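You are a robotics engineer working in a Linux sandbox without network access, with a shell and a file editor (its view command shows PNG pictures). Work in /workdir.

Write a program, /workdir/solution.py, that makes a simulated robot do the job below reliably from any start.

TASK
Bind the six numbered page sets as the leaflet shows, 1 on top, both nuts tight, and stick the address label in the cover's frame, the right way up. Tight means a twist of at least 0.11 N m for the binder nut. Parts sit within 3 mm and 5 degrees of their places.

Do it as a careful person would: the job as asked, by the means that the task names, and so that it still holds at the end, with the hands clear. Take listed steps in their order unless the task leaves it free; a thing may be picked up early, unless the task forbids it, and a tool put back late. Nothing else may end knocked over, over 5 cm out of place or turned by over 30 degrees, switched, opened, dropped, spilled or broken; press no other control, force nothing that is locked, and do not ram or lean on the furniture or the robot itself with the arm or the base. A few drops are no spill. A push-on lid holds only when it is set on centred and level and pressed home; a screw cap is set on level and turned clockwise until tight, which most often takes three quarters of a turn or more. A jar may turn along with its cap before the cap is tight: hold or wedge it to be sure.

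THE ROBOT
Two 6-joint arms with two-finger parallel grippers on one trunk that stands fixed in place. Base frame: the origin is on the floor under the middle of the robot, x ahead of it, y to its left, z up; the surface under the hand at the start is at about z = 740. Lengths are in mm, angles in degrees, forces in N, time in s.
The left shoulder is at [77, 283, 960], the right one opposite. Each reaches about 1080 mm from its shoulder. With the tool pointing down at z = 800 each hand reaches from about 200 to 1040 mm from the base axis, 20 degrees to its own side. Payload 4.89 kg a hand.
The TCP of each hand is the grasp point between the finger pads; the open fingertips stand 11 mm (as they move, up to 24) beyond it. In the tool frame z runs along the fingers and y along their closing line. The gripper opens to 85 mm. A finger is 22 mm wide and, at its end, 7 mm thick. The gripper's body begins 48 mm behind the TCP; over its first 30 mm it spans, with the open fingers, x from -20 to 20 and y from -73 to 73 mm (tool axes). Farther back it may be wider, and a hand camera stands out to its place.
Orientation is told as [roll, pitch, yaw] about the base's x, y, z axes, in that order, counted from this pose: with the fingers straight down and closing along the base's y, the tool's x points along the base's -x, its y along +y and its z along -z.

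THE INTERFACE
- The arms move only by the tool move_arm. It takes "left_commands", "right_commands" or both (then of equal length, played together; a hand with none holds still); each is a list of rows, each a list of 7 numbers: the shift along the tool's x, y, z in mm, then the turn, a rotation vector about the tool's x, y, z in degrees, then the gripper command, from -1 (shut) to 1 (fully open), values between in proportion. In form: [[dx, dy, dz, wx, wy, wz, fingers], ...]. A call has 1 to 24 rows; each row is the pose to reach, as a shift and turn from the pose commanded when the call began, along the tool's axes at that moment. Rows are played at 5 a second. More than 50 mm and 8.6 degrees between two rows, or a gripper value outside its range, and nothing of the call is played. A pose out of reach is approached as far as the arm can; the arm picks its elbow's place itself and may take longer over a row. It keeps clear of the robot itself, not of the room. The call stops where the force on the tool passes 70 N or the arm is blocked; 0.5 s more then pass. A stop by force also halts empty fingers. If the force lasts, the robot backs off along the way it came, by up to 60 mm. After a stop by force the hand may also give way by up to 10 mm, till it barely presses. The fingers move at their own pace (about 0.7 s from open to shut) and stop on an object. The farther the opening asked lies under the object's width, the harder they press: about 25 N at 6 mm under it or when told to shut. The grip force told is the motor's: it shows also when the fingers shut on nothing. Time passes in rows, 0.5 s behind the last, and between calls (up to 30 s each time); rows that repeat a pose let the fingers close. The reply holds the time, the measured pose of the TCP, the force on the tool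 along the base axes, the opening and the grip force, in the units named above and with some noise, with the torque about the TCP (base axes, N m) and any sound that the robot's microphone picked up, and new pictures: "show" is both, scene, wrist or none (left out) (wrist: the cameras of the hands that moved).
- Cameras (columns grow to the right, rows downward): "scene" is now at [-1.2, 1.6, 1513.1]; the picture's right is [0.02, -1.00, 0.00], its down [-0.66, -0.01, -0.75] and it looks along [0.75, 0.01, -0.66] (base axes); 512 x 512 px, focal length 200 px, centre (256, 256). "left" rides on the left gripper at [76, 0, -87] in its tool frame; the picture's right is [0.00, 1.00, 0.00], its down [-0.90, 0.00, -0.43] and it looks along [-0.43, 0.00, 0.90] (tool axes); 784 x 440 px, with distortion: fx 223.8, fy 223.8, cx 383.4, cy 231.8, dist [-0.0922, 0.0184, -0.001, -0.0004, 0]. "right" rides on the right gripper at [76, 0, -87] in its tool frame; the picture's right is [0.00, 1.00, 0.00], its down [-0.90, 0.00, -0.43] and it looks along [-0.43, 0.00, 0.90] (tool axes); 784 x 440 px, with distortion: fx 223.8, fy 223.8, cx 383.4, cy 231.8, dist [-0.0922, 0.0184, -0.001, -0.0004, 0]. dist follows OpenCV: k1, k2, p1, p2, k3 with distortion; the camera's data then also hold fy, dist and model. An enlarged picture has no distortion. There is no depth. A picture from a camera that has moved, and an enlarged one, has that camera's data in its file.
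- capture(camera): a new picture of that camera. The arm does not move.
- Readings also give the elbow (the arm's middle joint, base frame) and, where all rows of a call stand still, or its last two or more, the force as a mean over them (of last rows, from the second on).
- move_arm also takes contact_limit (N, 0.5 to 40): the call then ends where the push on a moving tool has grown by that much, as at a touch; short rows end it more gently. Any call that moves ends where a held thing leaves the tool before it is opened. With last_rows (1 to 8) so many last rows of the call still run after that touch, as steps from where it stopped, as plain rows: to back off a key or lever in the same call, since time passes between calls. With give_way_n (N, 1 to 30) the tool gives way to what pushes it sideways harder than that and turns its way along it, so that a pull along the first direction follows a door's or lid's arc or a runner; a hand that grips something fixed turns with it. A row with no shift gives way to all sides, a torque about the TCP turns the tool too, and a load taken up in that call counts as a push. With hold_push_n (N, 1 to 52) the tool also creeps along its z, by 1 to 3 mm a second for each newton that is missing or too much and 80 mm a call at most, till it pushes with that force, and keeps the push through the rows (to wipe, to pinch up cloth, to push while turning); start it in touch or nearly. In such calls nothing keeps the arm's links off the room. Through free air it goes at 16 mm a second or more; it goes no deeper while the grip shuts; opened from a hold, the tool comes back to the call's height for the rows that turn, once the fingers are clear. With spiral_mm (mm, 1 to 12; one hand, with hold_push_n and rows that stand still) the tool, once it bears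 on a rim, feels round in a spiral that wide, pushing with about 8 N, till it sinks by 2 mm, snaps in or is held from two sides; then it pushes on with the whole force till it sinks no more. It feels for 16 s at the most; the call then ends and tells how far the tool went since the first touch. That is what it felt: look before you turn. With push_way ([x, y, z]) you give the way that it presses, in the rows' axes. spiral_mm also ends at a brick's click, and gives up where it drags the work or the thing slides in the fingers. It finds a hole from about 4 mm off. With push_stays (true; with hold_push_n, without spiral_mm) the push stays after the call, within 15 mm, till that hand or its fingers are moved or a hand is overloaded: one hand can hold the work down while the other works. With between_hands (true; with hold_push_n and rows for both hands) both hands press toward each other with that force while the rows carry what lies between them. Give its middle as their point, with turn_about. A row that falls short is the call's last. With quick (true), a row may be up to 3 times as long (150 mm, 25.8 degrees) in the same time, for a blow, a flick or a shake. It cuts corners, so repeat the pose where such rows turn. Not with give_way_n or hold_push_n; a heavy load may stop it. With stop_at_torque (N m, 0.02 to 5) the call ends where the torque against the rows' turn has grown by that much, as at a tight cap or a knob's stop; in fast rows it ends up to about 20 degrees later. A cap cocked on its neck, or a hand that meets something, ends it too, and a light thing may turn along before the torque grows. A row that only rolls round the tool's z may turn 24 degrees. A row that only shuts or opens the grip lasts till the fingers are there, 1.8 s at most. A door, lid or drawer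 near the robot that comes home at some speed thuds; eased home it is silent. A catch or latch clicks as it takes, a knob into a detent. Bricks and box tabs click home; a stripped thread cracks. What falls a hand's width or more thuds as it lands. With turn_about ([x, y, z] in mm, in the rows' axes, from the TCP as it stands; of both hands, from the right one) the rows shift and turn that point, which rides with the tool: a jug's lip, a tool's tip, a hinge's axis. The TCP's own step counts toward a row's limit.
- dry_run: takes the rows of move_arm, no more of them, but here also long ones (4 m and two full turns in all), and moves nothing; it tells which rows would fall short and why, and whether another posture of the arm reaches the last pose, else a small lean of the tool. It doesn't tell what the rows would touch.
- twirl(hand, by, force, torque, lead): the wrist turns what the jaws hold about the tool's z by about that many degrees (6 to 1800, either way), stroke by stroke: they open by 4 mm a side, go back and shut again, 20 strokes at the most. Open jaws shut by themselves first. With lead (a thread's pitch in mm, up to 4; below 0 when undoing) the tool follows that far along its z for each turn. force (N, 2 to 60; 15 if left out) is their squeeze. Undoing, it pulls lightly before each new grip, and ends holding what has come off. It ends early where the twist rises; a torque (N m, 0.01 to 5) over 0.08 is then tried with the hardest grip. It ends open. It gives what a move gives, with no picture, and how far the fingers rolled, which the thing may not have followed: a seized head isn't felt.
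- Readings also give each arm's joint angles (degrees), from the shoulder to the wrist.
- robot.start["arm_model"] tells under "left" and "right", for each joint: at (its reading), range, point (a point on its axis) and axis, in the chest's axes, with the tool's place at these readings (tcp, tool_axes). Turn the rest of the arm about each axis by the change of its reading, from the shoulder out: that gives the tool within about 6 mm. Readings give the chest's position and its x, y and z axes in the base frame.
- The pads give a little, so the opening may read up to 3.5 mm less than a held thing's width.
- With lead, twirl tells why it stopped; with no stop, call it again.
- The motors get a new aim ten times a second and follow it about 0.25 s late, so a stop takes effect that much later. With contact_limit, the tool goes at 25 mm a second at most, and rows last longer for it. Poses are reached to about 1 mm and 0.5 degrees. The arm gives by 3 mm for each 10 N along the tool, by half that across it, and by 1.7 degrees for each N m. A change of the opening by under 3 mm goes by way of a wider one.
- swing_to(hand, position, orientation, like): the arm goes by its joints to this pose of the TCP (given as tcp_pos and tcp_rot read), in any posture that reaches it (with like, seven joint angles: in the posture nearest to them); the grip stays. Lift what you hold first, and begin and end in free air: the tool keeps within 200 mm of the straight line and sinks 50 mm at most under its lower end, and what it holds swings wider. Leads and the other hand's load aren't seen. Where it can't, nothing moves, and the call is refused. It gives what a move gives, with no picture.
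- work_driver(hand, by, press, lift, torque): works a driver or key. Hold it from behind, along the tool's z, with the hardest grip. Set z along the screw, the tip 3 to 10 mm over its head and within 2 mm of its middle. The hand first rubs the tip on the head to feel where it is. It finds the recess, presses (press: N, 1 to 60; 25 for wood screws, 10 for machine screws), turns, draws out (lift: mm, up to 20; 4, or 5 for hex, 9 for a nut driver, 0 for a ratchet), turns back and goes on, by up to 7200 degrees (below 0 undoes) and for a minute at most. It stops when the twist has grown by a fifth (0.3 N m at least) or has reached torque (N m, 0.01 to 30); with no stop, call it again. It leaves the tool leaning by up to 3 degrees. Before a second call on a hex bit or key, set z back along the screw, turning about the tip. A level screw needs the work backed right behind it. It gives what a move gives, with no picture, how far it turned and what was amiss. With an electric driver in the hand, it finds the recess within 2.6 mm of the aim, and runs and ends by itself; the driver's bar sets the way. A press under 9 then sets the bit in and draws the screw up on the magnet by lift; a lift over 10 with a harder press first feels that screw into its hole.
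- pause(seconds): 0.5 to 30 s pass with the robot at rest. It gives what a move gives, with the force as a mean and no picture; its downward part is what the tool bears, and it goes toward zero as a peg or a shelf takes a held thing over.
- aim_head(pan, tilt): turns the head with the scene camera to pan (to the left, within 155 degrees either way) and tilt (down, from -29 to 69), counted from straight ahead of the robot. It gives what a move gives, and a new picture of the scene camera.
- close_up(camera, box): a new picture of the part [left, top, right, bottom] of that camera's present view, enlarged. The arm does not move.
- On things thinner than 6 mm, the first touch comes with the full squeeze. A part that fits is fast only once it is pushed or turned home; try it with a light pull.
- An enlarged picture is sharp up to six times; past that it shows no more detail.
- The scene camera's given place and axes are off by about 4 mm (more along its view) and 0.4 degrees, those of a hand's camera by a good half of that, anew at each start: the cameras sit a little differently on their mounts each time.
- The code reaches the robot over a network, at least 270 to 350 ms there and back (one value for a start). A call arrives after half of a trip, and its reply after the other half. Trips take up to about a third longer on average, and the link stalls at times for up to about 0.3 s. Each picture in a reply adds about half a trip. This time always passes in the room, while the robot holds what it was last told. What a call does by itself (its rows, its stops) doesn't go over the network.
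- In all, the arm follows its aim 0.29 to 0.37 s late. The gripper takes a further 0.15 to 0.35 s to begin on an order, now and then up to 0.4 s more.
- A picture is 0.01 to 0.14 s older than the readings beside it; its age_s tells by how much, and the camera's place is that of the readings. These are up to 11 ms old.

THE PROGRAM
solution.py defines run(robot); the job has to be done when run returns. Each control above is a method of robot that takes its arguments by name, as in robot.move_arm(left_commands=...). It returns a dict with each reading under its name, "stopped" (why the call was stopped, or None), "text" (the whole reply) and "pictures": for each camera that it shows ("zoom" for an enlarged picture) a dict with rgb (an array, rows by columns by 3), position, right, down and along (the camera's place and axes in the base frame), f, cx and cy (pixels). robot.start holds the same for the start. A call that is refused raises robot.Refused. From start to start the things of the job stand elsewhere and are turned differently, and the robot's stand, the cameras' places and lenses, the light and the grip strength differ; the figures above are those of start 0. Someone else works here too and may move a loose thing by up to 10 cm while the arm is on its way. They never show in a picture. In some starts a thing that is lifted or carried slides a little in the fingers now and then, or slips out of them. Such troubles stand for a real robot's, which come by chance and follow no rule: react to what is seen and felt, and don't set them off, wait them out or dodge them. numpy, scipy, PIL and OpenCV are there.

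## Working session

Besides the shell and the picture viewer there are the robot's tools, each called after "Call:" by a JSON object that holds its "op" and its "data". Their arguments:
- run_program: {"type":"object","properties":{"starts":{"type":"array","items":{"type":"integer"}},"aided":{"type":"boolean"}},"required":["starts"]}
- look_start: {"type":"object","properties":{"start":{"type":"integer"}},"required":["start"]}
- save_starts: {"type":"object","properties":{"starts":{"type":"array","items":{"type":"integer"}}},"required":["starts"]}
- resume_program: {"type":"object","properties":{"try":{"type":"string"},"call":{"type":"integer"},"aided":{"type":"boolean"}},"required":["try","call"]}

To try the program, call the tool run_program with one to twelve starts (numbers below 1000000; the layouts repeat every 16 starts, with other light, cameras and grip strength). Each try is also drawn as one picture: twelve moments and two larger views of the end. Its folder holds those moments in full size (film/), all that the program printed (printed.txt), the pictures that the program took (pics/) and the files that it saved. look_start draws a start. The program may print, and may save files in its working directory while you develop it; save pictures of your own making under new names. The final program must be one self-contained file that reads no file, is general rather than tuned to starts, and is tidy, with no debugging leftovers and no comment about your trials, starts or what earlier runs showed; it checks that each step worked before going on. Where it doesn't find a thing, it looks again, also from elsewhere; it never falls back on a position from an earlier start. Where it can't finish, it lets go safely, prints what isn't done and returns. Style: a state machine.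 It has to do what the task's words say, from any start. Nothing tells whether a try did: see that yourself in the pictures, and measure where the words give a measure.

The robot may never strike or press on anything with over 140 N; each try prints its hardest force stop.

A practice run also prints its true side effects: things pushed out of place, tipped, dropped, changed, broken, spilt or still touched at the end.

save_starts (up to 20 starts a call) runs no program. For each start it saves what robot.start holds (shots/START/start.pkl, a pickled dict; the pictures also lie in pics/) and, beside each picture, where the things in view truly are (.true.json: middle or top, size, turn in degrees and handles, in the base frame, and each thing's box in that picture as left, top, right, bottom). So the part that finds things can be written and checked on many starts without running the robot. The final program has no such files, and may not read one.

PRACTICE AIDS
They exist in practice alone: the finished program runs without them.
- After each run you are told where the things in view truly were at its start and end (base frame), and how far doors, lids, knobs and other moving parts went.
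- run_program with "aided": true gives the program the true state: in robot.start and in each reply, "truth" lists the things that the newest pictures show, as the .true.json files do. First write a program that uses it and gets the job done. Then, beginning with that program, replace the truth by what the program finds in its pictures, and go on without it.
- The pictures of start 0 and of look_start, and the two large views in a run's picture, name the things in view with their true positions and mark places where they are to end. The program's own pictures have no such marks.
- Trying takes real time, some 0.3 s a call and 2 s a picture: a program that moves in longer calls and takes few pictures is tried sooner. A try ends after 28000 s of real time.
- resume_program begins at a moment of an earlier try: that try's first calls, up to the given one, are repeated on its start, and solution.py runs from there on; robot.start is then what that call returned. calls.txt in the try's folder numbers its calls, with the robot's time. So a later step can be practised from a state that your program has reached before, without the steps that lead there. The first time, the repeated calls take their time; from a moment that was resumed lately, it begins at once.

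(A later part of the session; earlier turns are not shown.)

Call:
{"op": "run_program", "data": {"starts": [263,270,250,251,252,253,254,255,257,1074,1029,1079], "aided": true}}

```text
start 263: the program ran to its end; ended at 96 s after 54 calls; force stops 0; side effects: none; picture: runs/065_start263/film.png
truly, at the start (base frame, mm): red page set middle [755.0, 340.0, 839.0], turned -90.0 degrees; orange page set middle [857.0, 340.0, 851.0], turned -90.0 degrees; yellow page set middle [687.0, 340.0, 831.0], turned -90.0 degrees; green page set middle [823.0, 340.0, 847.0], turned -90.0 degrees; blue page set middle [721.0, 340.0, 835.0], turned -90.0 degrees; purple page set middle [789.0, 340.0, 843.0], turned -90.0 degrees; front cover middle [891.0, 340.0, 846.0], turned -90.0 degrees; address label middle [771.0, -290.0, 815.0], turned -98.0 degrees; clamp bar middle [705.0, 33.0, 744.0], turned 58.0 degrees; binder nut middle [778.0, -123.0, 746.0], turned 94.0 degrees; binder nut middle [726.0, -78.0, 746.0], turned -35.0 degrees; post binder middle [810.0, 50.0, 818.0], turned -90.0 degrees
truly, at the end (base frame, mm): red page set middle [751.0, 340.0, 839.0], turned -90.0 degrees; orange page set middle [857.0, 340.0, 851.0], turned -90.0 degrees; yellow page set middle [687.0, 340.0, 831.0], turned -90.0 degrees; green page set middle [823.0, 340.0, 847.0], turned -90.0 degrees; blue page set middle [721.0, 340.0, 835.0], turned -90.0 degrees; purple page set middle [761.0, 340.0, 880.0], turned -91.0 degrees; front cover middle [891.0, 340.0, 846.0], turned -90.0 degrees; address label middle [771.0, -290.0, 815.0], turned -98.0 degrees; clamp bar middle [705.0, 33.0, 744.0], turned 58.0 degrees; binder nut middle [778.0,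 -123.0, 746.0], turned 94.0 degrees; binder nut middle [726.0, -78.0, 746.0], turned -35.0 degrees; post binder middle [810.0, 50.0, 818.0], turned -90.0 degrees; leaflet middle [1032.0, -91.0, 873.0], turned -96.0 degrees; label feeder middle [820.0, -297.0, 777.0], turned -98.0 degrees
DROP 0 row 4 (array([-32.,   1., 880.]), -91.0, 74, [800.0, 961.0])

start 270: the program ran to its end; ended at 96 s after 54 calls; force stops 0; side effects: none; picture: runs/065_start270/film.png
truly, at the start (base frame, mm): red page set middle [805.0, 190.0, 839.0], turned -90.0 degrees; orange page set middle [907.0, 190.0, 851.0], turned -90.0 degrees; yellow page set middle [737.0, 190.0, 831.0], turned -90.0 degrees; green page set middle [873.0, 190.0, 847.0], turned -90.0 degrees; blue page set middle [771.0, 190.0, 835.0], turned -90.0 degrees; purple page set middle [839.0, 190.0, 843.0], turned -90.0 degrees; front cover middle [941.0, 190.0, 846.0], turned -90.0 degrees; address label middle [724.0, -498.0, 815.0], turned -78.0 degrees; clamp bar middle [945.0, -340.0, 744.0], turned 67.0 degrees; binder nut middle [702.0, -345.0, 746.0], turned 89.0 degrees; binder nut middle [806.0, -264.0, 746.0], turned -93.0 degrees
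truly, at the end (base frame, mm): red page set middle [801.0, 190.0, 839.0], turned -90.0 degrees; orange page set middle [907.0, 190.0, 851.0], turned -90.0 degrees; yellow page set middle [737.0, 190.0, 831.0], turned -90.0 degrees; green page set middle [873.0, 190.0, 847.0], turned -90.0 degrees; blue page set middle [771.0, 190.0, 835.0], turned -90.0 degrees; purple page set middle [811.0, 189.0, 880.0], turned -92.0 degrees; front cover middle [941.0, 190.0, 846.0], turned -90.0 degrees; clamp bar middle [945.0, -340.0, 744.0], turned 67.0 degrees; binder nut middle [806.0, -264.0, 746.0], turned -93.0 degrees; post binder middle [860.0, -100.0, 818.0], turned -90.0 degrees; leaflet middle [1165.0, -19.0, 873.0], turned -70.0 degrees; label feeder middle [771.0, -488.0, 777.0], turned -78.0 degrees
DROP 0 row 3 (array([-31.,  -0., 880.]), -92.0, 74, [800.0, 960.0])

start 250: the program ran to its end; ended at 100 s after 54 calls; force stops 0; side effects: none; picture: runs/065_start250/film.png
truly, at the start (base frame, mm): red page set middle [755.0, 90.0, 839.0], turned -90.0 degrees; orange page set middle [857.0, 90.0, 851.0], turned -90.0 degrees; yellow page set middle [687.0, 90.0, 831.0], turned -90.0 degrees; green page set middle [823.0, 90.0, 847.0], turned -90.0 degrees; blue page set middle [721.0, 90.0, 835.0], turned -90.0 degrees; purple page set middle [789.0, 90.0, 843.0], turned -90.0 degrees; front cover middle [891.0, 90.0, 846.0], turned -90.0 degrees; address label middle [743.0, -595.0, 815.0], turned -75.0 degrees; clamp bar middle [931.0, -78.0, 744.0], turned 104.0 degrees; binder nut middle [843.0, -450.0, 746.0], turned -95.0 degrees; binder nut middle [765.0, -377.0, 746.0], turned 75.0 degrees; post binder middle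 [810.0, -200.0, 818.0], turned -90.0 degrees; label feeder middle [790.0, -582.0, 777.0], turned -75.0 degrees
truly, at the end (base frame, mm): red page set middle [751.0, 90.0, 839.0], turned -90.0 degrees; orange page set middle [857.0, 90.0, 851.0], turned -90.0 degrees; yellow page set middle [687.0, 90.0, 831.0], turned -90.0 degrees; green page set middle [823.0, 90.0, 847.0], turned -90.0 degrees; blue page set middle [721.0, 90.0, 835.0], turned -90.0 degrees; purple page set middle [761.0, 92.0, 880.0], turned -91.0 degrees; front cover middle [891.0, 90.0, 846.0], turned -90.0 degrees; address label middle [743.0, -595.0, 815.0], turned -75.0 degrees; clamp bar middle [931.0, -78.0, 744.0], turned 104.0 degrees; binder nut middle [843.0, -450.0, 746.0], turned -95.0 degrees; binder nut middle [765.0, -377.0, 746.0], turned 75.0 degrees; post binder middle [810.0, -200.0, 818.0], turned -90.0 degrees; leaflet middle [1147.0, -293.0, 873.0], turned -85.0 degrees; label feeder middle [790.0, -582.0, 777.0], turned -75.0 degrees
DROP 0 row 4 (array([-30.,   2., 880.]), -91.0, 75, [800.0, 961.0])

start 251: the program ran to its end; ended at 256 s after 134 calls; force stops 0; side effects: none; picture: runs/065_start251/film.png
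truly, at the start (base frame, mm): red page set middle [805.0, 240.0, 839.0], turned -90.0 degrees; orange page set middle [907.0, 240.0, 851.0], turned -90.0 degrees; yellow page set middle [737.0, 240.0, 831.0], turned -90.0 degrees; green page set middle [873.0, 240.0, 847.0], turned -90.0 degrees; blue page set middle [771.0, 240.0, 835.0], turned -90.0 degrees; purple page set middle [839.0, 240.0, 843.0], turned -90.0 degrees; front cover middle [941.0, 240.0, 846.0], turned -90.0 degrees; address label middle [751.0, -423.0, 815.0], turned -68.0 degrees; clamp bar middle [940.0, -258.0, 744.0], turned -20.0 degrees; binder nut middle [722.0, -149.0, 746.0], turned -34.0 degrees; binder nut middle [788.0, -271.0, 746.0], turned 89.0 degrees; post binder middle [860.0, -50.0, 818.0], turned -90.0 degrees
truly, at the end (base frame, mm): red page set middle [801.0, 240.0, 839.0], turned -90.0 degrees; orange page set middle [843.0, 240.0, 868.0], turned -93.0 degrees; yellow page set middle [848.0, -51.0, 811.0], turned -90.0 degrees; green page set middle [850.0, -50.0, 809.0], turned -90.0 degrees; blue page set middle [850.0, -51.0, 807.0], turned -90.0 degrees; purple page set middle [850.0, -50.0, 804.0], turned -90.0 degrees; front cover middle [941.0, 240.0, 846.0], turned -90.0 degrees; clamp bar middle [940.0, -258.0, 744.0], turned -20.0 degrees; binder nut middle [722.0, -149.0, 746.0], turned -34.0 degrees; binder nut middle [788.0, -271.0, 746.0], turned 89.0 degrees; post binder middle [858.0, -50.0, 818.0], turned -90.0 degrees; leaflet middle [1203.0, 7.0, 873.0], turned -101.0 degrees; label feeder middle [797.0, -404.0, 777.0], turned -68.0 degrees
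pick_sheet: dropped
DROP 4 row 4 (array([-67.,   1., 868.]), -93.0, 46, [808.0, 929.0])

start 252: the program ran to its end; ended at 273 s after 140 calls; force stops 0; side effects: pb set1 on the floor; picture: runs/065_start252/film.png
truly, at the start (base frame, mm): red page set middle [755.0, 340.0, 839.0], turned -90.0 degrees; orange page set middle [857.0, 340.0, 851.0], turned -90.0 degrees; yellow page set middle [687.0, 340.0, 831.0], turned -90.0 degrees; green page set middle [823.0, 340.0, 847.0], turned -90.0 degrees; blue page set middle [721.0, 340.0, 835.0], turned -90.0 degrees; purple page set middle [789.0, 340.0, 843.0], turned -90.0 degrees; front cover middle [891.0, 340.0, 846.0], turned -90.0 degrees; address label middle [876.0, -253.0, 815.0], turned -89.0 degrees; clamp bar middle [752.0, -115.0, 744.0], turned 1.0 degrees; binder nut middle [832.0, -223.0, 746.0], turned 29.0 degrees; binder nut middle [715.0, -287.0, 746.0], turned 124.0 degrees; post binder middle [810.0, 50.0, 818.0], turned -90.0 degrees
truly, at the end (base frame, mm): red page set middle [419.0, 347.0, 1.0], turned -92.0 degrees; orange page set middle [801.0, 49.0, 814.0], turned -90.0 degrees; yellow page set middle [801.0, 51.0, 811.0], turned -90.0 degrees; green page set middle [801.0, 51.0, 809.0], turned -90.0 degrees; blue page set middle [800.0, 51.0, 807.0], turned -90.0 degrees; purple page set middle [801.0, 49.0, 804.0], turned -90.0 degrees; front cover middle [891.0, 340.0, 846.0], turned -90.0 degrees; address label middle [876.0, -253.0, 815.0], turned -89.0 degrees; clamp bar middle [752.0, -115.0, 744.0], turned 1.0 degrees; binder nut middle [832.0, -223.0, 746.0], turned 29.0 degrees; post binder middle [810.0, 50.0, 818.0], turned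 -90.0 degrees; leaflet middle [1054.0, 141.0, 873.0], turned -90.0 degrees; label feeder middle [925.0, -252.0, 777.0], turned -89.0 degrees
DROP 5 row 4 (array([-339.,    8.,    1.]), -92.0, 180, [0.0, 2.0])

start 253: the program ran to its end; ended at 259 s after 135 calls; force stops 0; side effects: pb set1 on the floor; picture: runs/065_start253/film.png
truly, at the start (base frame, mm): red page set middle [755.0, 290.0, 839.0], turned -90.0 degrees; orange page set middle [857.0, 290.0, 851.0], turned -90.0 degrees; yellow page set middle [687.0, 290.0, 831.0], turned -90.0 degrees; green page set middle [823.0, 290.0, 847.0], turned -90.0 degrees; blue page set middle [721.0, 290.0, 835.0], turned -90.0 degrees; purple page set middle [789.0, 290.0, 843.0], turned -90.0 degrees; front cover middle [891.0, 290.0, 846.0], turned -90.0 degrees; address label middle [786.0, -387.0, 815.0], turned -98.0 degrees; clamp bar middle [656.0, -106.0, 744.0], turned -123.0 degrees; binder nut middle [846.0, -174.0, 746.0], turned -74.0 degrees; binder nut middle [850.0, -261.0, 746.0], turned -40.0 degrees; post binder middle [810.0, 0.0, 818.0], turned -90.0 degrees
truly, at the end (base frame, mm): red page set middle [417.0, 297.0, 1.0], turned -88.0 degrees; orange page set middle [800.0, 0.0, 814.0], turned -90.0 degrees; yellow page set middle [800.0, 0.0, 811.0], turned -90.0 degrees; green page set middle [800.0, -1.0, 809.0], turned -90.0 degrees; blue page set middle [800.0, 0.0, 807.0], turned -90.0 degrees; purple page set middle [801.0, 0.0, 804.0], turned -90.0 degrees; front cover middle [891.0, 290.0, 846.0], turned -90.0 degrees; address label middle [786.0, -387.0, 815.0], turned -98.0 degrees; clamp bar middle [656.0, -106.0, 744.0], turned -123.0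 degrees; binder nut middle [846.0, -174.0, 746.0], turned -74.0 degrees; binder nut middle [850.0, -261.0, 746.0], turned -40.0 degrees; post binder middle [809.0, 0.0, 818.0], turned -90.0 degrees; leaflet middle [1092.0, 68.0, 873.0], turned -85.0 degrees; label feeder middle [834.0, -394.0, 777.0], turned -98.0 degrees
DROP 5 row 3 (array([-342.,    8.,    1.]), -88.0, 180, [0.0, 2.0])

start 254: the program ran to its end; ended at 102 s after 54 calls; force stops 0; side effects: none; picture: runs/065_start254/film.png
truly, at the start (base frame, mm): red page set middle [805.0, 190.0, 839.0], turned -90.0 degrees; orange page set middle [907.0, 190.0, 851.0], turned -90.0 degrees; yellow page set middle [737.0, 190.0, 831.0], turned -90.0 degrees; green page set middle [873.0, 190.0, 847.0], turned -90.0 degrees; blue page set middle [771.0, 190.0, 835.0], turned -90.0 degrees; purple page set middle [839.0, 190.0, 843.0], turned -90.0 degrees; front cover middle [941.0, 190.0, 846.0], turned -90.0 degrees; address label middle [724.0, -498.0, 815.0], turned -78.0 degrees; clamp bar middle [945.0, -340.0, 744.0], turned 67.0 degrees; binder nut middle [702.0, -345.0, 746.0], turned 89.0 degrees; binder nut middle [806.0, -264.0, 746.0], turned -93.0 degrees; label feeder middle [771.0, -488.0, 777.0], turned -78.0 degrees; post binder middle [860.0, -100.0, 818.0], turned -90.0 degrees
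truly, at the end (base frame, mm): red page set middle [801.0, 190.0, 839.0], turned -90.0 degrees; orange page set middle [907.0, 190.0, 851.0], turned -90.0 degrees; yellow page set middle [737.0, 190.0, 831.0], turned -90.0 degrees; green page set middle [873.0, 190.0, 847.0], turned -90.0 degrees; blue page set middle [771.0, 190.0, 835.0], turned -90.0 degrees; purple page set middle [817.0, 191.0, 877.0], turned -92.0 degrees; front cover middle [941.0, 190.0, 846.0], turned -90.0 degrees; clamp bar middle [945.0, -340.0, 744.0], turned 67.0 degrees; binder nut middle [806.0, -264.0, 746.0], turned -93.0 degrees; post binder middle [860.0, -100.0, 818.0], turned -90.0 degrees; leaflet middle [1165.0, -19.0, 873.0], turned -70.0 degrees; label feeder middle [771.0, -488.0, 777.0], turned -78.0 degrees
DROP 0 row 2 (array([-25.,   2., 877.]), -92.0, 68, [800.0, 954.0])

start 255: the program ran to its end; ended at 233 s after 122 calls; force stops 0; side effects: none; picture: runs/065_start255/film.png
truly, at the start (base frame, mm): red page set middle [755.0, 190.0, 839.0], turned -90.0 degrees; orange page set middle [857.0, 190.0, 851.0], turned -90.0 degrees; yellow page set middle [687.0, 190.0, 831.0], turned -90.0 degrees; green page set middle [823.0, 190.0, 847.0], turned -90.0 degrees; blue page set middle [721.0, 190.0, 835.0], turned -90.0 degrees; purple page set middle [789.0, 190.0, 843.0], turned -90.0 degrees; front cover middle [891.0, 190.0, 846.0], turned -90.0 degrees; address label middle [846.0, -418.0, 815.0], turned -75.0 degrees; clamp bar middle [707.0, -574.0, 744.0], turned -107.0 degrees; binder nut middle [771.0, -440.0, 746.0], turned -177.0 degrees; binder nut middle [771.0, -379.0, 746.0], turned 120.0 degrees; post binder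 middle [810.0, -100.0, 818.0], turned -90.0 degrees
truly, at the end (base frame, mm): red page set middle [751.0, 190.0, 839.0], turned -90.0 degrees; orange page set middle [793.0, 190.0, 868.0], turned -93.0 degrees; yellow page set middle [800.0, -100.0, 811.0], turned -90.0 degrees; green page set middle [800.0, -101.0, 809.0], turned -90.0 degrees; blue page set middle [800.0, -101.0, 807.0], turned -90.0 degrees; purple page set middle [800.0, -101.0, 804.0], turned -90.0 degrees; front cover middle [891.0, 190.0, 846.0], turned -90.0 degrees; address label middle [846.0, -418.0, 815.0], turned -75.0 degrees; binder nut middle [771.0, -379.0, 746.0], turned 120.0 degrees; post binder middle [808.0, -100.0, 818.0], turned -90.0 degrees; leaflet middle [1118.0, -41.0, 873.0], turned -109.0 degrees; label feeder middle [894.0, -405.0, 777.0], turned -75.0 degrees
DROP 4 row 4 (array([-67.,   0., 868.]), -93.0, 46, [808.0, 929.0])

start 257: the program ran to its end; ended at 315 s after 163 calls; force stops 0; side effects: none; picture: runs/065_start257/film.png
truly, at the start (base frame, mm): red page set middle [805.0, 390.0, 839.0], turned -90.0 degrees; orange page set middle [907.0, 390.0, 851.0], turned -90.0 degrees; yellow page set middle [737.0, 390.0, 831.0], turned -90.0 degrees; green page set middle [873.0, 390.0, 847.0], turned -90.0 degrees; blue page set middle [771.0, 390.0, 835.0], turned -90.0 degrees; purple page set middle [839.0, 390.0, 843.0], turned -90.0 degrees; front cover middle [941.0, 390.0, 846.0], turned -90.0 degrees; address label middle [835.0, -320.0, 815.0], turned -69.0 degrees; clamp bar middle [1001.0, 57.0, 744.0], turned 109.0 degrees; binder nut middle [751.0, -171.0, 746.0], turned -49.0 degrees; binder nut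 middle [740.0, -16.0, 746.0], turned -126.0 degrees; post binder middle [860.0, 100.0, 818.0], turned -90.0 degrees
truly, at the end (base frame, mm): red page set middle [848.0, 101.0, 816.0], turned -90.0 degrees; orange page set middle [847.0, 101.0, 814.0], turned -90.0 degrees; yellow page set middle [848.0, 101.0, 811.0], turned -90.0 degrees; green page set middle [848.0, 101.0, 809.0], turned -90.0 degrees; blue page set middle [848.0, 101.0, 807.0], turned -90.0 degrees; purple page set middle [848.0, 100.0, 804.0], turned -90.0 degrees; front cover middle [916.0, 390.0, 821.0], turned -90.0 degrees; clamp bar middle [1001.0, 57.0, 744.0], turned 109.0 degrees; binder nut middle [740.0, -16.0, 746.0], turned -126.0 degrees; post binder middle [857.0, 101.0, 818.0], turned -90.0 degrees; leaflet middle [1165.0, 25.0, 873.0], turned -88.0 degrees; label feeder middle [881.0, -302.0, 777.0], turned -69.0 degrees
DROP 6 row 3 (array([-28.,  -0., 821.]), -90.0, 82, [748.0, 895.0])

start 1074: the program ran to its end; ended at 162 s after 92 calls; force stops 0; side effects: none; picture: runs/065_start1074/film.png
truly, at the start (base frame, mm): red page set middle [755.0, 340.0, 839.0], turned -90.0 degrees; orange page set middle [857.0, 340.0, 851.0], turned -90.0 degrees; yellow page set middle [687.0, 340.0, 831.0], turned -90.0 degrees; green page set middle [823.0, 340.0, 847.0], turned -90.0 degrees; blue page set middle [721.0, 340.0, 835.0], turned -90.0 degrees; purple page set middle [789.0, 340.0, 843.0], turned -90.0 degrees; front cover middle [891.0, 340.0, 846.0], turned -90.0 degrees; address label middle [856.0, -332.0, 815.0], turned -94.0 degrees; clamp bar middle [688.0, 8.0, 744.0], turned -98.0 degrees; binder nut middle [933.0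, -110.0, 746.0], turned -97.0 degrees; binder nut middle [792.0, -148.0, 746.0], turned 69.0 degrees
truly, at the end (base frame, mm): red page set middle [751.0, 340.0, 839.0], turned -90.0 degrees; orange page set middle [857.0, 340.0, 851.0], turned -90.0 degrees; yellow page set middle [687.0, 340.0, 831.0], turned -90.0 degrees; green page set middle [775.0, 341.0, 876.0], turned -93.0 degrees; blue page set middle [800.0, 49.0, 807.0], turned -90.0 degrees; purple page set middle [800.0, 49.0, 804.0], turned -90.0 degrees; front cover middle [891.0, 340.0, 846.0], turned -90.0 degrees; address label middle [856.0, -332.0, 815.0], turned -94.0 degrees; clamp bar middle [688.0, 8.0, 744.0], turned -98.0 degrees; binder nut middle [933.0, -110.0, 746.0], turned -97.0 degrees; binder nut middle [792.0, -148.0, 746.0], turned 69.0 degrees; post binder middle [809.0, 50.0, 818.0], turned -90.0 degrees; leaflet middle [1117.0, -15.0, 873.0], turned -80.0 degrees; label feeder middle [904.0, -336.0, 777.0], turned -94.0 degrees
DROP 2 row 4 (array([-51.,   1., 876.]), -93.0, 59, [804.0, 948.0])

start 1029: the program ran to its end; ended at 166 s after 89 calls; force stops 0; side effects: none; picture: runs/065_start1029/film.png
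truly, at the start (base frame, mm): red page set middle [755.0, 290.0, 839.0], turned -90.0 degrees; orange page set middle [857.0, 290.0, 851.0], turned -90.0 degrees; yellow page set middle [687.0, 290.0, 831.0], turned -90.0 degrees; green page set middle [823.0, 290.0, 847.0], turned -90.0 degrees; blue page set middle [721.0, 290.0, 835.0], turned -90.0 degrees; purple page set middle [789.0, 290.0, 843.0], turned -90.0 degrees; front cover middle [891.0, 290.0, 846.0], turned -90.0 degrees; address label middle [889.0, -350.0, 815.0], turned -112.0 degrees; clamp bar middle [840.0, -222.0, 744.0], turned -5.0 degrees; binder nut middle [714.0, -103.0, 746.0], turned -109.0 degrees; binder nut middle [653.0, -236.0, 746.0], turned 125.0 degrees; post binder middle [810.0, 0.0, 818.0], turned -90.0 degrees
truly, at the end (base frame, mm): red page set middle [751.0, 290.0, 839.0], turned -90.0 degrees; orange page set middle [857.0, 290.0, 851.0], turned -90.0 degrees; yellow page set middle [687.0, 290.0, 831.0], turned -90.0 degrees; green page set middle [781.0, 291.0, 873.0], turned -94.0 degrees; blue page set middle [801.0, 0.0, 807.0], turned -90.0 degrees; purple page set middle [801.0, -1.0, 804.0], turned -90.0 degrees; front cover middle [891.0, 290.0, 846.0], turned -90.0 degrees; address label middle [889.0, -350.0, 815.0], turned -112.0 degrees; clamp bar middle [840.0, -222.0, 744.0], turned -5.0 degrees; post binder middle [810.0, -1.0, 818.0], turned -90.0 degrees; leaflet middle [1137.0, 75.0, 873.0], turned -71.0 degrees; label feeder middle [934.0, -369.0, 777.0], turned -112.0 degrees
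DROP 2 row 2 (array([-45.,   2., 873.]), -94.0, 55, [804.0, 942.0])

start 1079: the program ran to its end; ended at 156 s after 88 calls; force stops 0; side effects: none; picture: runs/065_start1079/film.png
truly, at the start (base frame, mm): red page set middle [755.0, 340.0, 839.0], turned -90.0 degrees; orange page set middle [857.0, 340.0, 851.0], turned -90.0 degrees; yellow page set middle [687.0, 340.0, 831.0], turned -90.0 degrees; green page set middle [823.0, 340.0, 847.0], turned -90.0 degrees; blue page set middle [721.0, 340.0, 835.0], turned -90.0 degrees; purple page set middle [789.0, 340.0, 843.0], turned -90.0 degrees; front cover middle [891.0, 340.0, 846.0], turned -90.0 degrees; address label middle [771.0, -290.0, 815.0], turned -98.0 degrees; clamp bar middle [705.0, 33.0, 744.0], turned 58.0 degrees; binder nut middle [778.0, -123.0, 746.0], turned 94.0 degrees; binder nut middle [726.0, -78.0, 746.0], turned -35.0 degrees; post binder middle [810.0, 50.0, 818.0], turned -90.0 degrees; label feeder middle [820.0, -297.0, 777.0], turned -98.0 degrees
truly, at the end (base frame, mm): red page set middle [751.0, 340.0, 839.0], turned -90.0 degrees; orange page set middle [857.0, 340.0, 851.0], turned -90.0 degrees; yellow page set middle [687.0, 340.0, 831.0], turned -90.0 degrees; green page set middle [782.0, 341.0, 872.0], turned -94.0 degrees; blue page set middle [800.0, 49.0, 807.0], turned -90.0 degrees; purple page set middle [800.0, 49.0, 804.0], turned -90.0 degrees; front cover middle [891.0, 340.0, 846.0], turned -90.0 degrees; address label middle [771.0, -290.0, 815.0], turned -98.0 degrees; clamp bar middle [705.0, 33.0, 744.0], turned 58.0 degrees; binder nut middle [778.0, -123.0, 746.0], turned 94.0 degrees; binder nut middle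 [726.0, -78.0, 746.0], turned -35.0 degrees; post binder middle [809.0, 50.0, 818.0], turned -90.0 degrees; leaflet middle [1032.0, -91.0, 873.0], turned -96.0 degrees; label feeder middle [820.0, -297.0, 777.0], turned -98.0 degrees
DROP 2 row 3 (array([-44.,   1., 872.]), -94.0, 54, [804.0, 940.0])
```

```bash
cd /workdir && cp dev/final_059.py solution.py && wc -l src/*.py && cat mk.sh final.sh && cat dev/exp_drop.py && ls runs | tail -30
```

```text
  256 src/a_base.py
  345 src/b_vision.py
  230 src/c_rig.py
  893 src/d_job.py
   61 src/z_dev.py
 1785 total
#!/bin/bash
# mk.sh [run_folder call]  -> dev build, optionally resuming
cd /workdir; cat src/a_base.py src/b_vision.py src/c_rig.py src/d_job.py src/z_dev.py > solution.py
if [ -n "$1" ]; then L=$(grep "^$2 " runs/$1/states.txt | tail -1 | cut -d' ' -f2-); echo "RESUME = ($2, $L)" >> solution.py; fi
python3 -c "import ast;ast.parse(open('/workdir/solution.py').read())"
#!/bin/bash
cd /workdir; cat src/a_base.py src/b_vision.py src/c_rig.py src/d_job.py | grep -v '^\s*NOTE(' > solution.py
python3 - <<'PY'
import ast
s=open('/workdir/solution.py').read().rstrip('\n')+'\n'
open('/workdir/solution.py','w').write(s)
t=ast.parse(s)
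print('lines',s.count('\n'),'long',[i+1 for i,l in enumerate(s.split('\n')) if len(l)>120], 'NOTE' in s)
import re,collections
names=collections.Counter(re.findall(r'[A-Za-z_]\w*',s))
defs=[n.name for n in ast.walk(t) if isinstance(n,(ast.FunctionDef,ast.ClassDef))]+[n.id for n in ast.walk(t) if isinstance(n,ast.Name) and isinstance(n.ctx,ast.Store)]+[n.attr for n in ast.walk(t) if isinstance(n,ast.Attribute) and isinstance(n.ctx,ast.Store)]
print('unused',sorted({d for d in defs if names[d]<2}))
PY

import os
RNG = np.random.default_rng(int.from_bytes(os.urandom(4), 'big'))
ATTEMPTS = 30
COUNT = Counter()
_play = Rig.play
def play(self, hand, poses, **options):
    if JOB.grasp and JOB.grasp.hand == LEFT and len(poses) > 15 and self.width(LEFT) < 5:
        lay = int(round(JOB.posts.p[1] / 50) + 4 + (JOB.posts.p[0] > 895) * 3)
        if JOB.sheets_on >= TARGET and COUNT[JOB.sheets_on] < 3:
            COUNT[JOB.sheets_on] += 1
            r = int(RNG.choice([2, 3, 3, 4]))
            steps = [self.aim[hand].inverse() @ pose for pose in poses[:8]]
            rows = [[float(v) for v in (*step.p, *turn_vector(step.R), -1 if k < r else -0.8)] for k, step in enumerate(steps)]
            self.call("move_arm", left_commands=rows); self.aim[hand] = self.pose(hand); self.opening[hand] = 8.5
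            self.call('pause', seconds=2.0)
            name = ['purple page set', 'blue page set', 'green page set', 'yellow page set', 'orange page set', 'red page set', 'front cover'][JOB.sheets_on]
            self.call('capture', camera='scene')
            t = [t for t in self.robot.capture(camera='scene')['truth'] + self.robot.capture(camera='left')['truth'] if t['name'] == name]
            t = t and t[0]
            slot = (JOB.rack @ level(JOB.slots[JOB.sheets_on] * SLOT_PITCH)).p
            msg = ('DROP', JOB.sheets_on, 'row', r, t and (np.round(np.array(t['centre']) - slot * (1, 1, 0)), t['yaw'], t['tilt'], t['foot_top_z']))
            NOTE(*msg)
            JOB.grasp = None
            if STOP and (not t or abs(t['centre'][0] - slot[0]) > 9):
                print(*msg)
                for _ in JOB.rack_views(): pass
                foot = vec(slot[0], slot[1], 830)
                for dx in (0, 40):
                    for tilt in range(10, 60, 3):
                        axes = tool_axes(0, tilt, -150)
                        pose = Pose(foot + vec(dx, 0, 290) - axes @ CAMERA_AT, axes)
                        if reachable(LEFT, pose, 15): break
                    self.opening[LEFT] = 85; self.travel(LEFT, pose); self.look(LEFT, foot - 50 * X, 220)
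                raise SystemExit
            raise Setback('dropped')
    return _play(self, hand, poses, **options)
Rig.play = play
_run = Job.run
def jrun(self):
    global JOB
    JOB = self
    try: _run(self)
    except SystemExit: pass
Job.run = jrun
STOP = True
TARGET = int(RNG.integers(0, 7))
058_start255
058_start256
058_start257
058_start258
058_start259
058_start261
059_start262
059_start263
059_start264
059_start265
059_start266
059_start267
059_start268
059_start269
059_start270
059_start271
059_start272
059_start273
065_start1029
065_start1074
065_start1079
065_start250
065_start251
065_start252
065_start253
065_start254
065_start255
065_start257
065_start263
065_start270
```

```bash
cd /workdir && cat src/a_base.py src/c_rig.py
```

```text
"""Bind six numbered page sets in a post binder and stick the address label on its cover.

Lengths are in mm, angles in degrees, forces in N and torques in N m, all in the base frame.
"""
import itertools
import math
from collections import Counter, namedtuple

import cv2
import numpy as np
from scipy.optimize import least_squares
from scipy.spatial.transform import Rotation

X, Y, Z = np.eye(3)
LEFT, RIGHT = "left", "right"

# The robot.
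SHOULDER = {LEFT: np.array([60.0, 420.0, 960.0]), RIGHT: np.array([60.0, -420.0, 960.0])}
WRIST_ASIDE = {LEFT: -134.0, RIGHT: 134.0}
ARM_LENGTH = 817.0
ARM_FOLDED = 290.0
SPIN_LIMIT = 171.0
FINGERS_DOWN = np.diag([-1.0, 1.0, -1.0])
FINGERTIP = 23.5                    # beyond the TCP, with the fingers nearly shut
CAMERA_AT = np.array([76.0, 0.0, -87.0])
CAMERA_AXES = np.array([[0.0, -0.9026, -0.4305], [1.0, 0.0, 0.0], [0.0, -0.4305, 0.9026]])
WATCHING = (-150, 240, 30)          # spin, distance and least tilt of a hand that watches the posts

# Heights at the workplace, and the parts' sizes.
TABLE = 740.0
TABLE_EDGE = 272.0                  # in front of the posts
BACK_COVER = 802.0
POST_RIM = 834.3                    # where a post's rounded tip begins
POST_TOP = 836.0
POST_BEHIND = 62.0                  # from the binder's middle
POST_ASIDE = 40.0
SHEET_THICK = 2.45
SHEET_DEPTH = 148.0
HOLE_INSET = 12.0
COVER_TOP = 819.3
FRAME_AHEAD = 78.0                  # from the posts
SLOT_PITCH, SLOT_RISE, FIRST_SLOT_TOP = 34.0, 4.0, 896.0
TAB_HEIGHT = 18.0
BAR_THICK, BAR_WIDTH = 9.0, 18.0
NUT_THICK, NUT_WIDTH = 13.0, 23.5
NUT_START = 833.0                   # a nut's underside where the thread begins
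THREAD_PITCH = 0.8
LABEL_ON_FEEDER = 816.0
TIGHT = 0.11                        # the twist asked for
WELL_TIGHT = 0.16                   # the twist aimed at, as far as the grip bears it

TABLE_TINT = np.float32([-0.069, 0.138, -0.069])    # the dark green table's log colour, less its mean

# The sheets in the leaflet's order. Colours are the log ratios red/green and blue/green
# and the log brightness over the table's.
Sheet = namedtuple("Sheet", "name tab_aside colour")
SHEETS = (
    Sheet("page set 6", -87.5, (0.20, 0.27, 0.55)),
    Sheet("page set 5", -52.5, (-0.21, 0.20, 0.55)),
    Sheet("page set 4", -17.5, (-0.22, -0.32, 0.45)),
    Sheet("page set 3", 17.5, (0.10, -0.63, 0.45)),
    Sheet("page set 2", 52.5, (0.31, -0.53, 0.40)),
    Sheet("page set 1", 87.5, (0.52, -0.11, 0.25)),
    Sheet("front cover", None, (-0.20, 0.27, -0.45)),
)


class Setback(Exception):
    """A step did not work out."""


# ---------------------------------------------------------------- geometry

def vec(*values):
    return np.array(values, float)


def norm(vector):
    return float(np.linalg.norm(vector))


def unit(vector):
    return vector / norm(vector)


def turn(axis, degrees):
    return Rotation.from_rotvec(axis * math.radians(degrees)).as_matrix()


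def turn_vector(matrix):
    return np.degrees(Rotation.from_matrix(matrix).as_rotvec())


def bearing(vector):
    return math.degrees(math.atan2(vector[1], vector[0]))


def stages(start, end, size):
    """Even steps of at most a size that lead from start to end."""
    return list(np.linspace(start, end, math.ceil(abs(end - start) / size) + 1)[1:])


def polyline(corners, step=20.0):
    return [point for a, b in zip(corners, corners[1:]) for point in np.linspace(a, b, int(norm(b - a) / step) + 2)]


class Pose(namedtuple("Pose", "p R")):
    """A position and the three axes, as columns, of a hand or a thing."""

    def __matmul__(self, other):
        return Pose(self.p + self.R @ other.p, self.R @ other.R)

    def inverse(self):
        return Pose(-self.R.T @ self.p, self.R.T)

    def at(self, *local):
        return self.p + self.R @ local

    def moved(self, shift):
        return Pose(self.p + shift, self.R)

    def toward(self, goal, share):
        return Pose(self.p + share * (goal.p - self.p), self.R @ turn(turn_vector(self.R.T @ goal.R), share))

    def at_height(self, z):
        return self.moved((z - self.p[2]) * Z)

    @property
    def yaw(self):
        return bearing(self.R[:, 0])


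def level(x=0.0, y=0.0, z=0.0, yaw=0.0):
    return Pose(vec(x, y, z), turn(Z, yaw))


def tool_axes(heading, tilt, spin):
    """Fingers tilted from straight down toward heading; spin 0 puts the camera on the underside."""
    return turn(Z, heading) @ turn(Y, -tilt) @ turn(Z, spin) @ FINGERS_DOWN


def other(hand):
    return LEFT if hand == RIGHT else RIGHT


def outward(hand, point):
    return bearing(point - SHOULDER[hand])


def posture(hand, pose):
    """The reach that the arm has to spare at a pose, its last joint's angle and where its forearm ends."""
    wrist = pose.at(0, 0, -242) - SHOULDER[hand]
    aside = WRIST_ASIDE[hand]
    swing = math.atan2(wrist[1], wrist[0]) - math.asin(aside / max(norm(wrist[:2]), 200))
    across = vec(-math.sin(swing), math.cos(swing), 0)
    link = unit(np.cross(across, pose.R[:, 2]))
    forearm = wrist + 100 * link - aside * across
    return ARM_LENGTH - norm(forearm), -bearing(pose.R.T @ link), SHOULDER[hand] + forearm


def reachable(hand, pose, spare=4.0):
    reach, spin, _ = posture(hand, pose)
    return spare <= reach <= ARM_LENGTH - ARM_FOLDED and abs(spin) <= SPIN_LIMIT


def within_reach(hand, pose):
    """The pose, drawn toward the shoulder as far as the arm needs."""
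    inward = -turn(Z, outward(hand, pose.p)) @ X
    for _ in range(4):
        pose = pose.moved(inward * max(0.0, 10 - posture(hand, pose)[0]))
    return pose


def between(hand, start, end, step=45.0):
    """Rows from start to end, going the way round that the last joint allows."""
    spin_a, spin_b = posture(hand, start)[1], posture(hand, end)[1]
    unspun = start.R @ turn(Z, -spin_a)
    swing = turn_vector(unspun.T @ end.R @ turn(Z, -spin_b))
    angle = norm(swing + (spin_b - spin_a) * Z)
    count = max(1, math.ceil(norm(end.p - start.p) / step), math.ceil(angle / 8.3))
    return [Pose(start.p + (end.p - start.p) * t,
                 unspun @ turn(swing, t) @ turn(Z, spin_a + (spin_b - spin_a) * t))
            for t in np.arange(1, count + 1) / count]


def route(hand, start, ways, step=45.0):
    return [row for a, b in zip([start, *ways], ways) for row in between(hand, a, b, step)]


def hand_spheres(opening):
    """The hand's shape as rows of x, y, z and radius in the tool frame."""
    pad = opening / 2
    knuckle = vec(pad + 25, -27 - pad ** 2 / 140)
    elbow = vec(55.5 + pad / 4, -63.5 - pad / 2)
    finger = [(x, pad + 4, z, 4) for x in (-7, 7) for z in (19, 8, -3)]
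    finger += [(x, y, z, 7) for x in (-7, 7) for y, z in ((pad + 9, -16), knuckle, (knuckle + elbow) / 2, elbow)]
    finger.append((0, 22, -62, 22))
    body = [(0, 0, z, 42) for z in range(-105, -280, -35)] + [(81, 0, -97, 31), (48, 0, -110, 22)]
    return np.array(finger + [(x, -y, z, r) for x, y, z, r in finger] + body, float)


class Box(namedtuple("Box", "pose half")):
    """An obstacle."""

    def gap(self, centres, radii):
        beyond = np.abs((centres - self.pose.p) @ self.pose.R) - self.half
        distance = np.linalg.norm(beyond.clip(0), axis=1) + beyond.max(axis=1).clip(None, 0)
        return float((distance - radii).min())


def block(pose, back, front, aside, top, bottom=TABLE):
    """An upright obstacle, measured from a pose."""
    middle = (pose @ level((back + front) / 2)).at_height((bottom + top) / 2)
    return Box(middle, vec((back - front) / 2, aside, (top - bottom) / 2))


def clearance(poses, spheres, boxes):
    """The smallest gap between a hand at these poses and the obstacles or the table."""
    centres = np.vstack([pose.p + spheres[:, :3] @ pose.R.T for pose in poses])
    radii = np.tile(spheres[:, 3], len(poses))
    over_table = (centres[:, 2] - radii - TABLE)[radii > 10].min(initial=99)
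    return min([over_table] + [box.gap(centres, radii) for box in boxes])


def pinch(tilt, spin):
    """The hand's pose for holding a flat part, counted from the middle of the part's underside."""
    axes = tool_axes(0, tilt, spin)
    tip = vec(min(6, tilt / 4), 0, 1.8 + 11 * math.sin(math.radians(tilt)))
    return Pose(tip - FINGERTIP * axes[:, 2], axes)


def rolling(point, heading, tilt):
    """The hand's pose for rolling a nut over about a point between the fingertips."""
    axes = tool_axes(heading, tilt, 0)
    return Pose(point - (FINGERTIP - 4.5) * axes[:, 2], axes)


def label_grip(tilt):
    """The hand's pose for holding the label by its near right corner, counted from the label's middle."""
    axes = tool_axes(0, tilt, 90)
    return Pose(vec(-11.3, -45.5, -0.7) - 30 * axes[:, 2], axes)


def pressing(point, axes):
    """The hand's pose with the lowest edge of its shut fingertips at a point."""
    lowest = -np.sign(axes[2].round(2)) * (11, 7, 0) + FINGERTIP * Z
    return Pose(point - axes @ lowest, axes)


def corridor(hand, pose, way=Z):
    """Poses that lead from a grasp into free air: first along a way, then up."""
    out = pose.moved(55 * way / way[2])
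    higher = [within_reach(hand, out.at_height(pose.p[2] + rise)) for rise in (105, 150)]
    return [pose, pose.moved(20 * way), within_reach(hand, out), *higher]


# ---------------------------------------------------------------- arms and cameras

class Rig:
    """The robot's controls in terms of poses, with what is known to stand in the way."""

    def __init__(self, robot):
        self.robot = robot
        self.now = robot.start
        self.lens = dict(robot.start["pictures"])
        self.bias = {camera: colour_bias(data) for camera, data in self.lens.items()}
        self.mount = {LEFT: level(), RIGHT: level()}
        self.head_turn = np.eye(3)      # what the head camera's given axes are off by
        self.opening = {LEFT: 85.0, RIGHT: 85.0}
        self.aim = {hand: self.pose(hand) for hand in (LEFT, RIGHT)}    # the commanded poses
        self.obstacles = {}

    def call(self, control, **arguments):
        try:
            self.now = {**self.now, **getattr(self.robot, control)(**arguments)}
        except self.robot.Refused as refusal:
            raise Setback(f"{control} was refused: {refusal}") from refusal
        return self.now

    def pose(self, hand):
        axes = Rotation.from_euler("xyz", self.now[hand + "_tcp_rot"], degrees=True).as_matrix()
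        return Pose(vec(*self.now[hand + "_tcp_pos"]), axes @ FINGERS_DOWN)

    def width(self, hand):
        return self.now[hand + "_width"]

    def force(self, hand):
        return vec(*self.now[hand + "_contact_force"])

    def torque(self, hand, about):
        lever = (self.pose(hand).p - about) / 1000
        return vec(*self.now[hand + "_ft_torque"]) + np.cross(lever, self.force(hand))

    def twist(self, hand, about):
        """The torque about the upright through a point, as the mean of several readings."""
        readings = [self.torque(hand, about)[2]]
        for _ in range(3):
            self.call("pause", seconds=0.5)
            readings.append(self.torque(hand, about)[2])
        return float(np.mean(readings))

    def play(self, hand, poses, **options):
        """Pass through poses that are a row apart. Returns why the arm stopped early, or None."""
        for first in range(0, len(poses), 24):
            batch = poses[first:first + 24]
            steps = [self.aim[hand].inverse() @ pose for pose in batch]
            rows = [[float(v) for v in (*step.p, *turn_vector(step.R), self.opening[hand] / 42.5 - 1)]
                    for step in steps]
            stopped = self.call("move_arm", **{hand + "_commands": rows}, **options)["stopped"]
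            if stopped or "hold_push_n" in options:
                self.aim[hand] = self.pose(hand)
            else:
                self.track(hand, batch[-1])
                if norm(self.pose(hand).p - batch[-1].p) > 15:
                    raise Setback(f"the {hand} arm fell short")
            if stopped:
                return stopped
        return None

    def track(self, hand, goal):
        """Keep the commanded pose true to the measured one, unless a load bends the arm."""
        bent = norm(self.force(hand)) > 3.5
        self.aim[hand] = goal.toward(self.pose(hand), 0 if bent else 0.3 if self.arrived(hand, goal) else 1)

    def arrived(self, hand, goal):
        miss = goal.inverse() @ self.pose(hand)
        return norm(miss.p) < 2.5 and norm(turn_vector(miss.R)) < 1.2

    def follow(self, hand, poses, **options):
        """Pass through poses where nothing should stop the arm."""
        stopped = self.play(hand, poses, **options)
        if stopped:
            raise Setback(stopped)

    def move(self, hand, *ways, step=45.0, rest=0):
        self.follow(hand, route(hand, self.aim[hand], ways, step) + [ways[-1]] * rest)

    def shift(self, hand, by, **options):
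        self.move(hand, self.aim[hand].moved(by), **options)

    def touch(self, hand, goal, limit, step=3.0):
        """Move gently toward a goal until something is met. Returns the way left then, else None."""
        start = self.aim[hand]
        if not self.play(hand, route(hand, start, [goal], step), contact_limit=limit):
            return None
        way = goal.p - start.p
        share = (self.pose(hand).p - start.p) @ way / (way @ way)
        self.aim[hand] = start.toward(goal, share)
        return (1 - share) * norm(way)

    def lower(self, hand, depth, limit, step=3.0):
        return self.touch(hand, self.aim[hand].moved(-depth * Z), limit, step)

    def settle(self, hand, goal, point):
        """Go to a pose in free air, making up for the arm's sideways error at a point of the tool frame."""
        if self.touch(hand, goal, 4, step=5) is not None:
            raise Setback("the part in hand met something")
        for _ in range(3):
            error = (goal.at(*point) - self.pose(hand).at(*point)) * (1, 1, 0)
            if norm(error) < 0.55 or norm(self.force(hand)) > 3.5:
                break
            self.shift(hand, error)
        NOTE("settled", goal.at(*point) - self.pose(hand).at(*point))

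    def pushing(self, hand, force):
        """The options for a call in which the hand keeps pushing straight down."""
        return {"hold_push_n": force, "push_way": [float(v) for v in -self.aim[hand].R[2]]}

    def wipe(self, hand, ways, force):
        """Slide the hand along a surface that it presses on."""
        rows = [self.aim[hand]] * 3 + route(hand, self.aim[hand], ways, 6)
        for first in range(0, len(rows), 24):
            batch = [row.at_height(self.aim[hand].p[2]) for row in rows[first:first + 24]]
            self.follow(hand, batch, **self.pushing(hand, force))

    def let_up(self, hand):
        """Lift a shut hand that has kept pushing, and whose commanded pose is therefore not known."""
        self.call("move_arm", **{hand + "_commands": [[*(18 * self.aim[hand].R[2]).tolist(), 0, 0, 0, -1]] * 2})
        self.aim[hand] = self.pose(hand)

    def feel_for_hole(self, hand):
        self.play(hand, [self.aim[hand]] * 3, spiral_mm=4, **self.pushing(hand, 6))
        NOTE(self.now["text"][-400:])

    def fingers(self, hand, opening):
        self.opening[hand] = opening
        self.call("move_arm", **{hand + "_commands": [[0, 0, 0, 0, 0, 0, opening / 42.5 - 1]] * 2})
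        return self.width(hand)

    def room(self, poses, opening, load=()):
        """The clearance of a hand at these poses; load holds spheres for what it carries."""
        return clearance(poses, np.vstack([hand_spheres(opening), *load]), self.obstacles.values())

    def in_sight(self, pose, point):
        """Whether the camera of a hand at this pose has a free view of a point."""
        line = np.array(polyline([pose.at(*CAMERA_AT), point], 8))
        return all(box.gap(line, 3) > 0 for box in self.obstacles.values())

    def travel(self, hand, goal, load=()):
        """Go to a pose by the simplest way that keeps clear of the obstacles."""
        start, home = self.aim[hand], self.home(hand)

        def raised(pose, height, back=0.0):
            return within_reach(hand, pose.at_height(max(pose.p[2], height)).moved(-back * X))

        def spare(ways):
            return self.room(route(hand, start, ways, 30), self.opening[hand], load)

        choices = [[goal]] + [[raised(start, height, back), raised(goal, height, back), goal]
                              for height, back in ((930, 0), (1000, 60), (1080, 150))]
        choices.append([raised(start, 1080, 150), home, raised(goal, 1080, 150), goal])
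        wanted = min(25, self.room([start, goal], self.opening[hand], load) - 2)
        ways = max(choices, key=lambda ways: min(wanted, spare(ways)))
        self.move(hand, *[within_reach(hand, row) for row in route(hand, start, ways, 40)[:-1]], goal)

    def home(self, hand):
        """Where a hand waits, out of the other's way and of the head camera's view."""
        return Pose(vec(560, SHOULDER[hand][1], 1220), tool_axes(0, 0, 0))

    def park(self, *hands):
        for hand in hands:
            if norm(self.pose(hand).p - self.home(hand).p) > 20:
                self.travel(hand, self.home(hand))

    def withdraw(self, hand):
        """Let go, and draw the hand back along its fingers and up into free air."""
        if self.pose(hand).p[2] < 940:
            if self.opening[hand] == 0 and self.width(hand) > 0.6:
                self.fingers(hand, self.width(hand) + 12)
            start = self.aim[hand]
            back = within_reach(hand, start @ level(z=-45))
            self.move(hand, back, within_reach(hand, back.moved(70 * Z)), step=15)

    def viewpoint(self, hand, point, spin, distance, least_tilt):
        """A pose from which the hand's camera looks at a point."""
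        sight = CAMERA_AXES @ vec(0, -0.087, 0.996)
        for farther, tilt in itertools.product((0, 40, 80, 160), range(least_tilt, 60, 3)):
            axes = tool_axes(outward(hand, point), tilt, spin)
            pose = Pose(point - axes @ (CAMERA_AT + (distance + farther) * sight), axes)
            if reachable(hand, pose, 15) and self.room([pose], 85) > 15:
                return pose
        return None

    def visit(self, hand, point, *view):
        """Bring a hand, open, to look at a point, with the other one out of the way. Returns whether it could."""
        pose = self.viewpoint(hand, point, *view)
        if pose:
            self.park(other(hand))
            self.opening[hand] = 85.0
            self.travel(hand, pose)
        return pose is not None

    def aim_head(self, pan, tilt):
        self.lens["scene"] = self.call("aim_head", pan=pan, tilt=tilt)["pictures"]["scene"]

    def head(self):
        lens = self.lens["scene"]
        axes = np.column_stack([lens["right"], lens["down"], lens["along"]])
        return Pose(vec(*lens["position"]), self.head_turn @ axes)

    def correct_head(self, seen, measured):
        """Turn the head camera's axes so that a point it saw falls where a hand has measured it."""
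        eye = self.head().p
        self.head_turn = turn(np.cross(unit(seen - eye), unit(measured - eye)), math.degrees(1)) @ self.head_turn

    def look(self, camera, point, radius):
        """An enlarged picture of what lies within a radius of a point."""
        lens = self.lens[camera]
        if camera == "scene":
            eye = self.head()
        else:
            self.call("pause", seconds=0.5)
            eye = self.pose(camera) @ Pose(CAMERA_AT, CAMERA_AXES) @ self.mount[camera]
        local = eye.inverse().at(*point)
        slope = local[:2] / local[2]
        k1, k2 = lens.get("dist", (0, 0))[:2]
        square = min(slope @ slope, 3.0)
        middle = vec(lens["cx"], lens["cy"]) + lens["f"] * slope * (1 + k1 * square + k2 * square ** 2)
        size = vec(*lens["rgb"].shape[1::-1])
        half = size * np.clip(lens["f"] * radius / local[2] / size[1], 1 / 12, 0.498)
        middle = middle.clip(half, size - half)
        box = [int(round(v)) for v in (*(middle - half), *(middle + half))]
        data = self.call("close_up", camera=camera, box=box)["pictures"]["zoom"]
        return Picture(data, eye, self.bias[camera])
```

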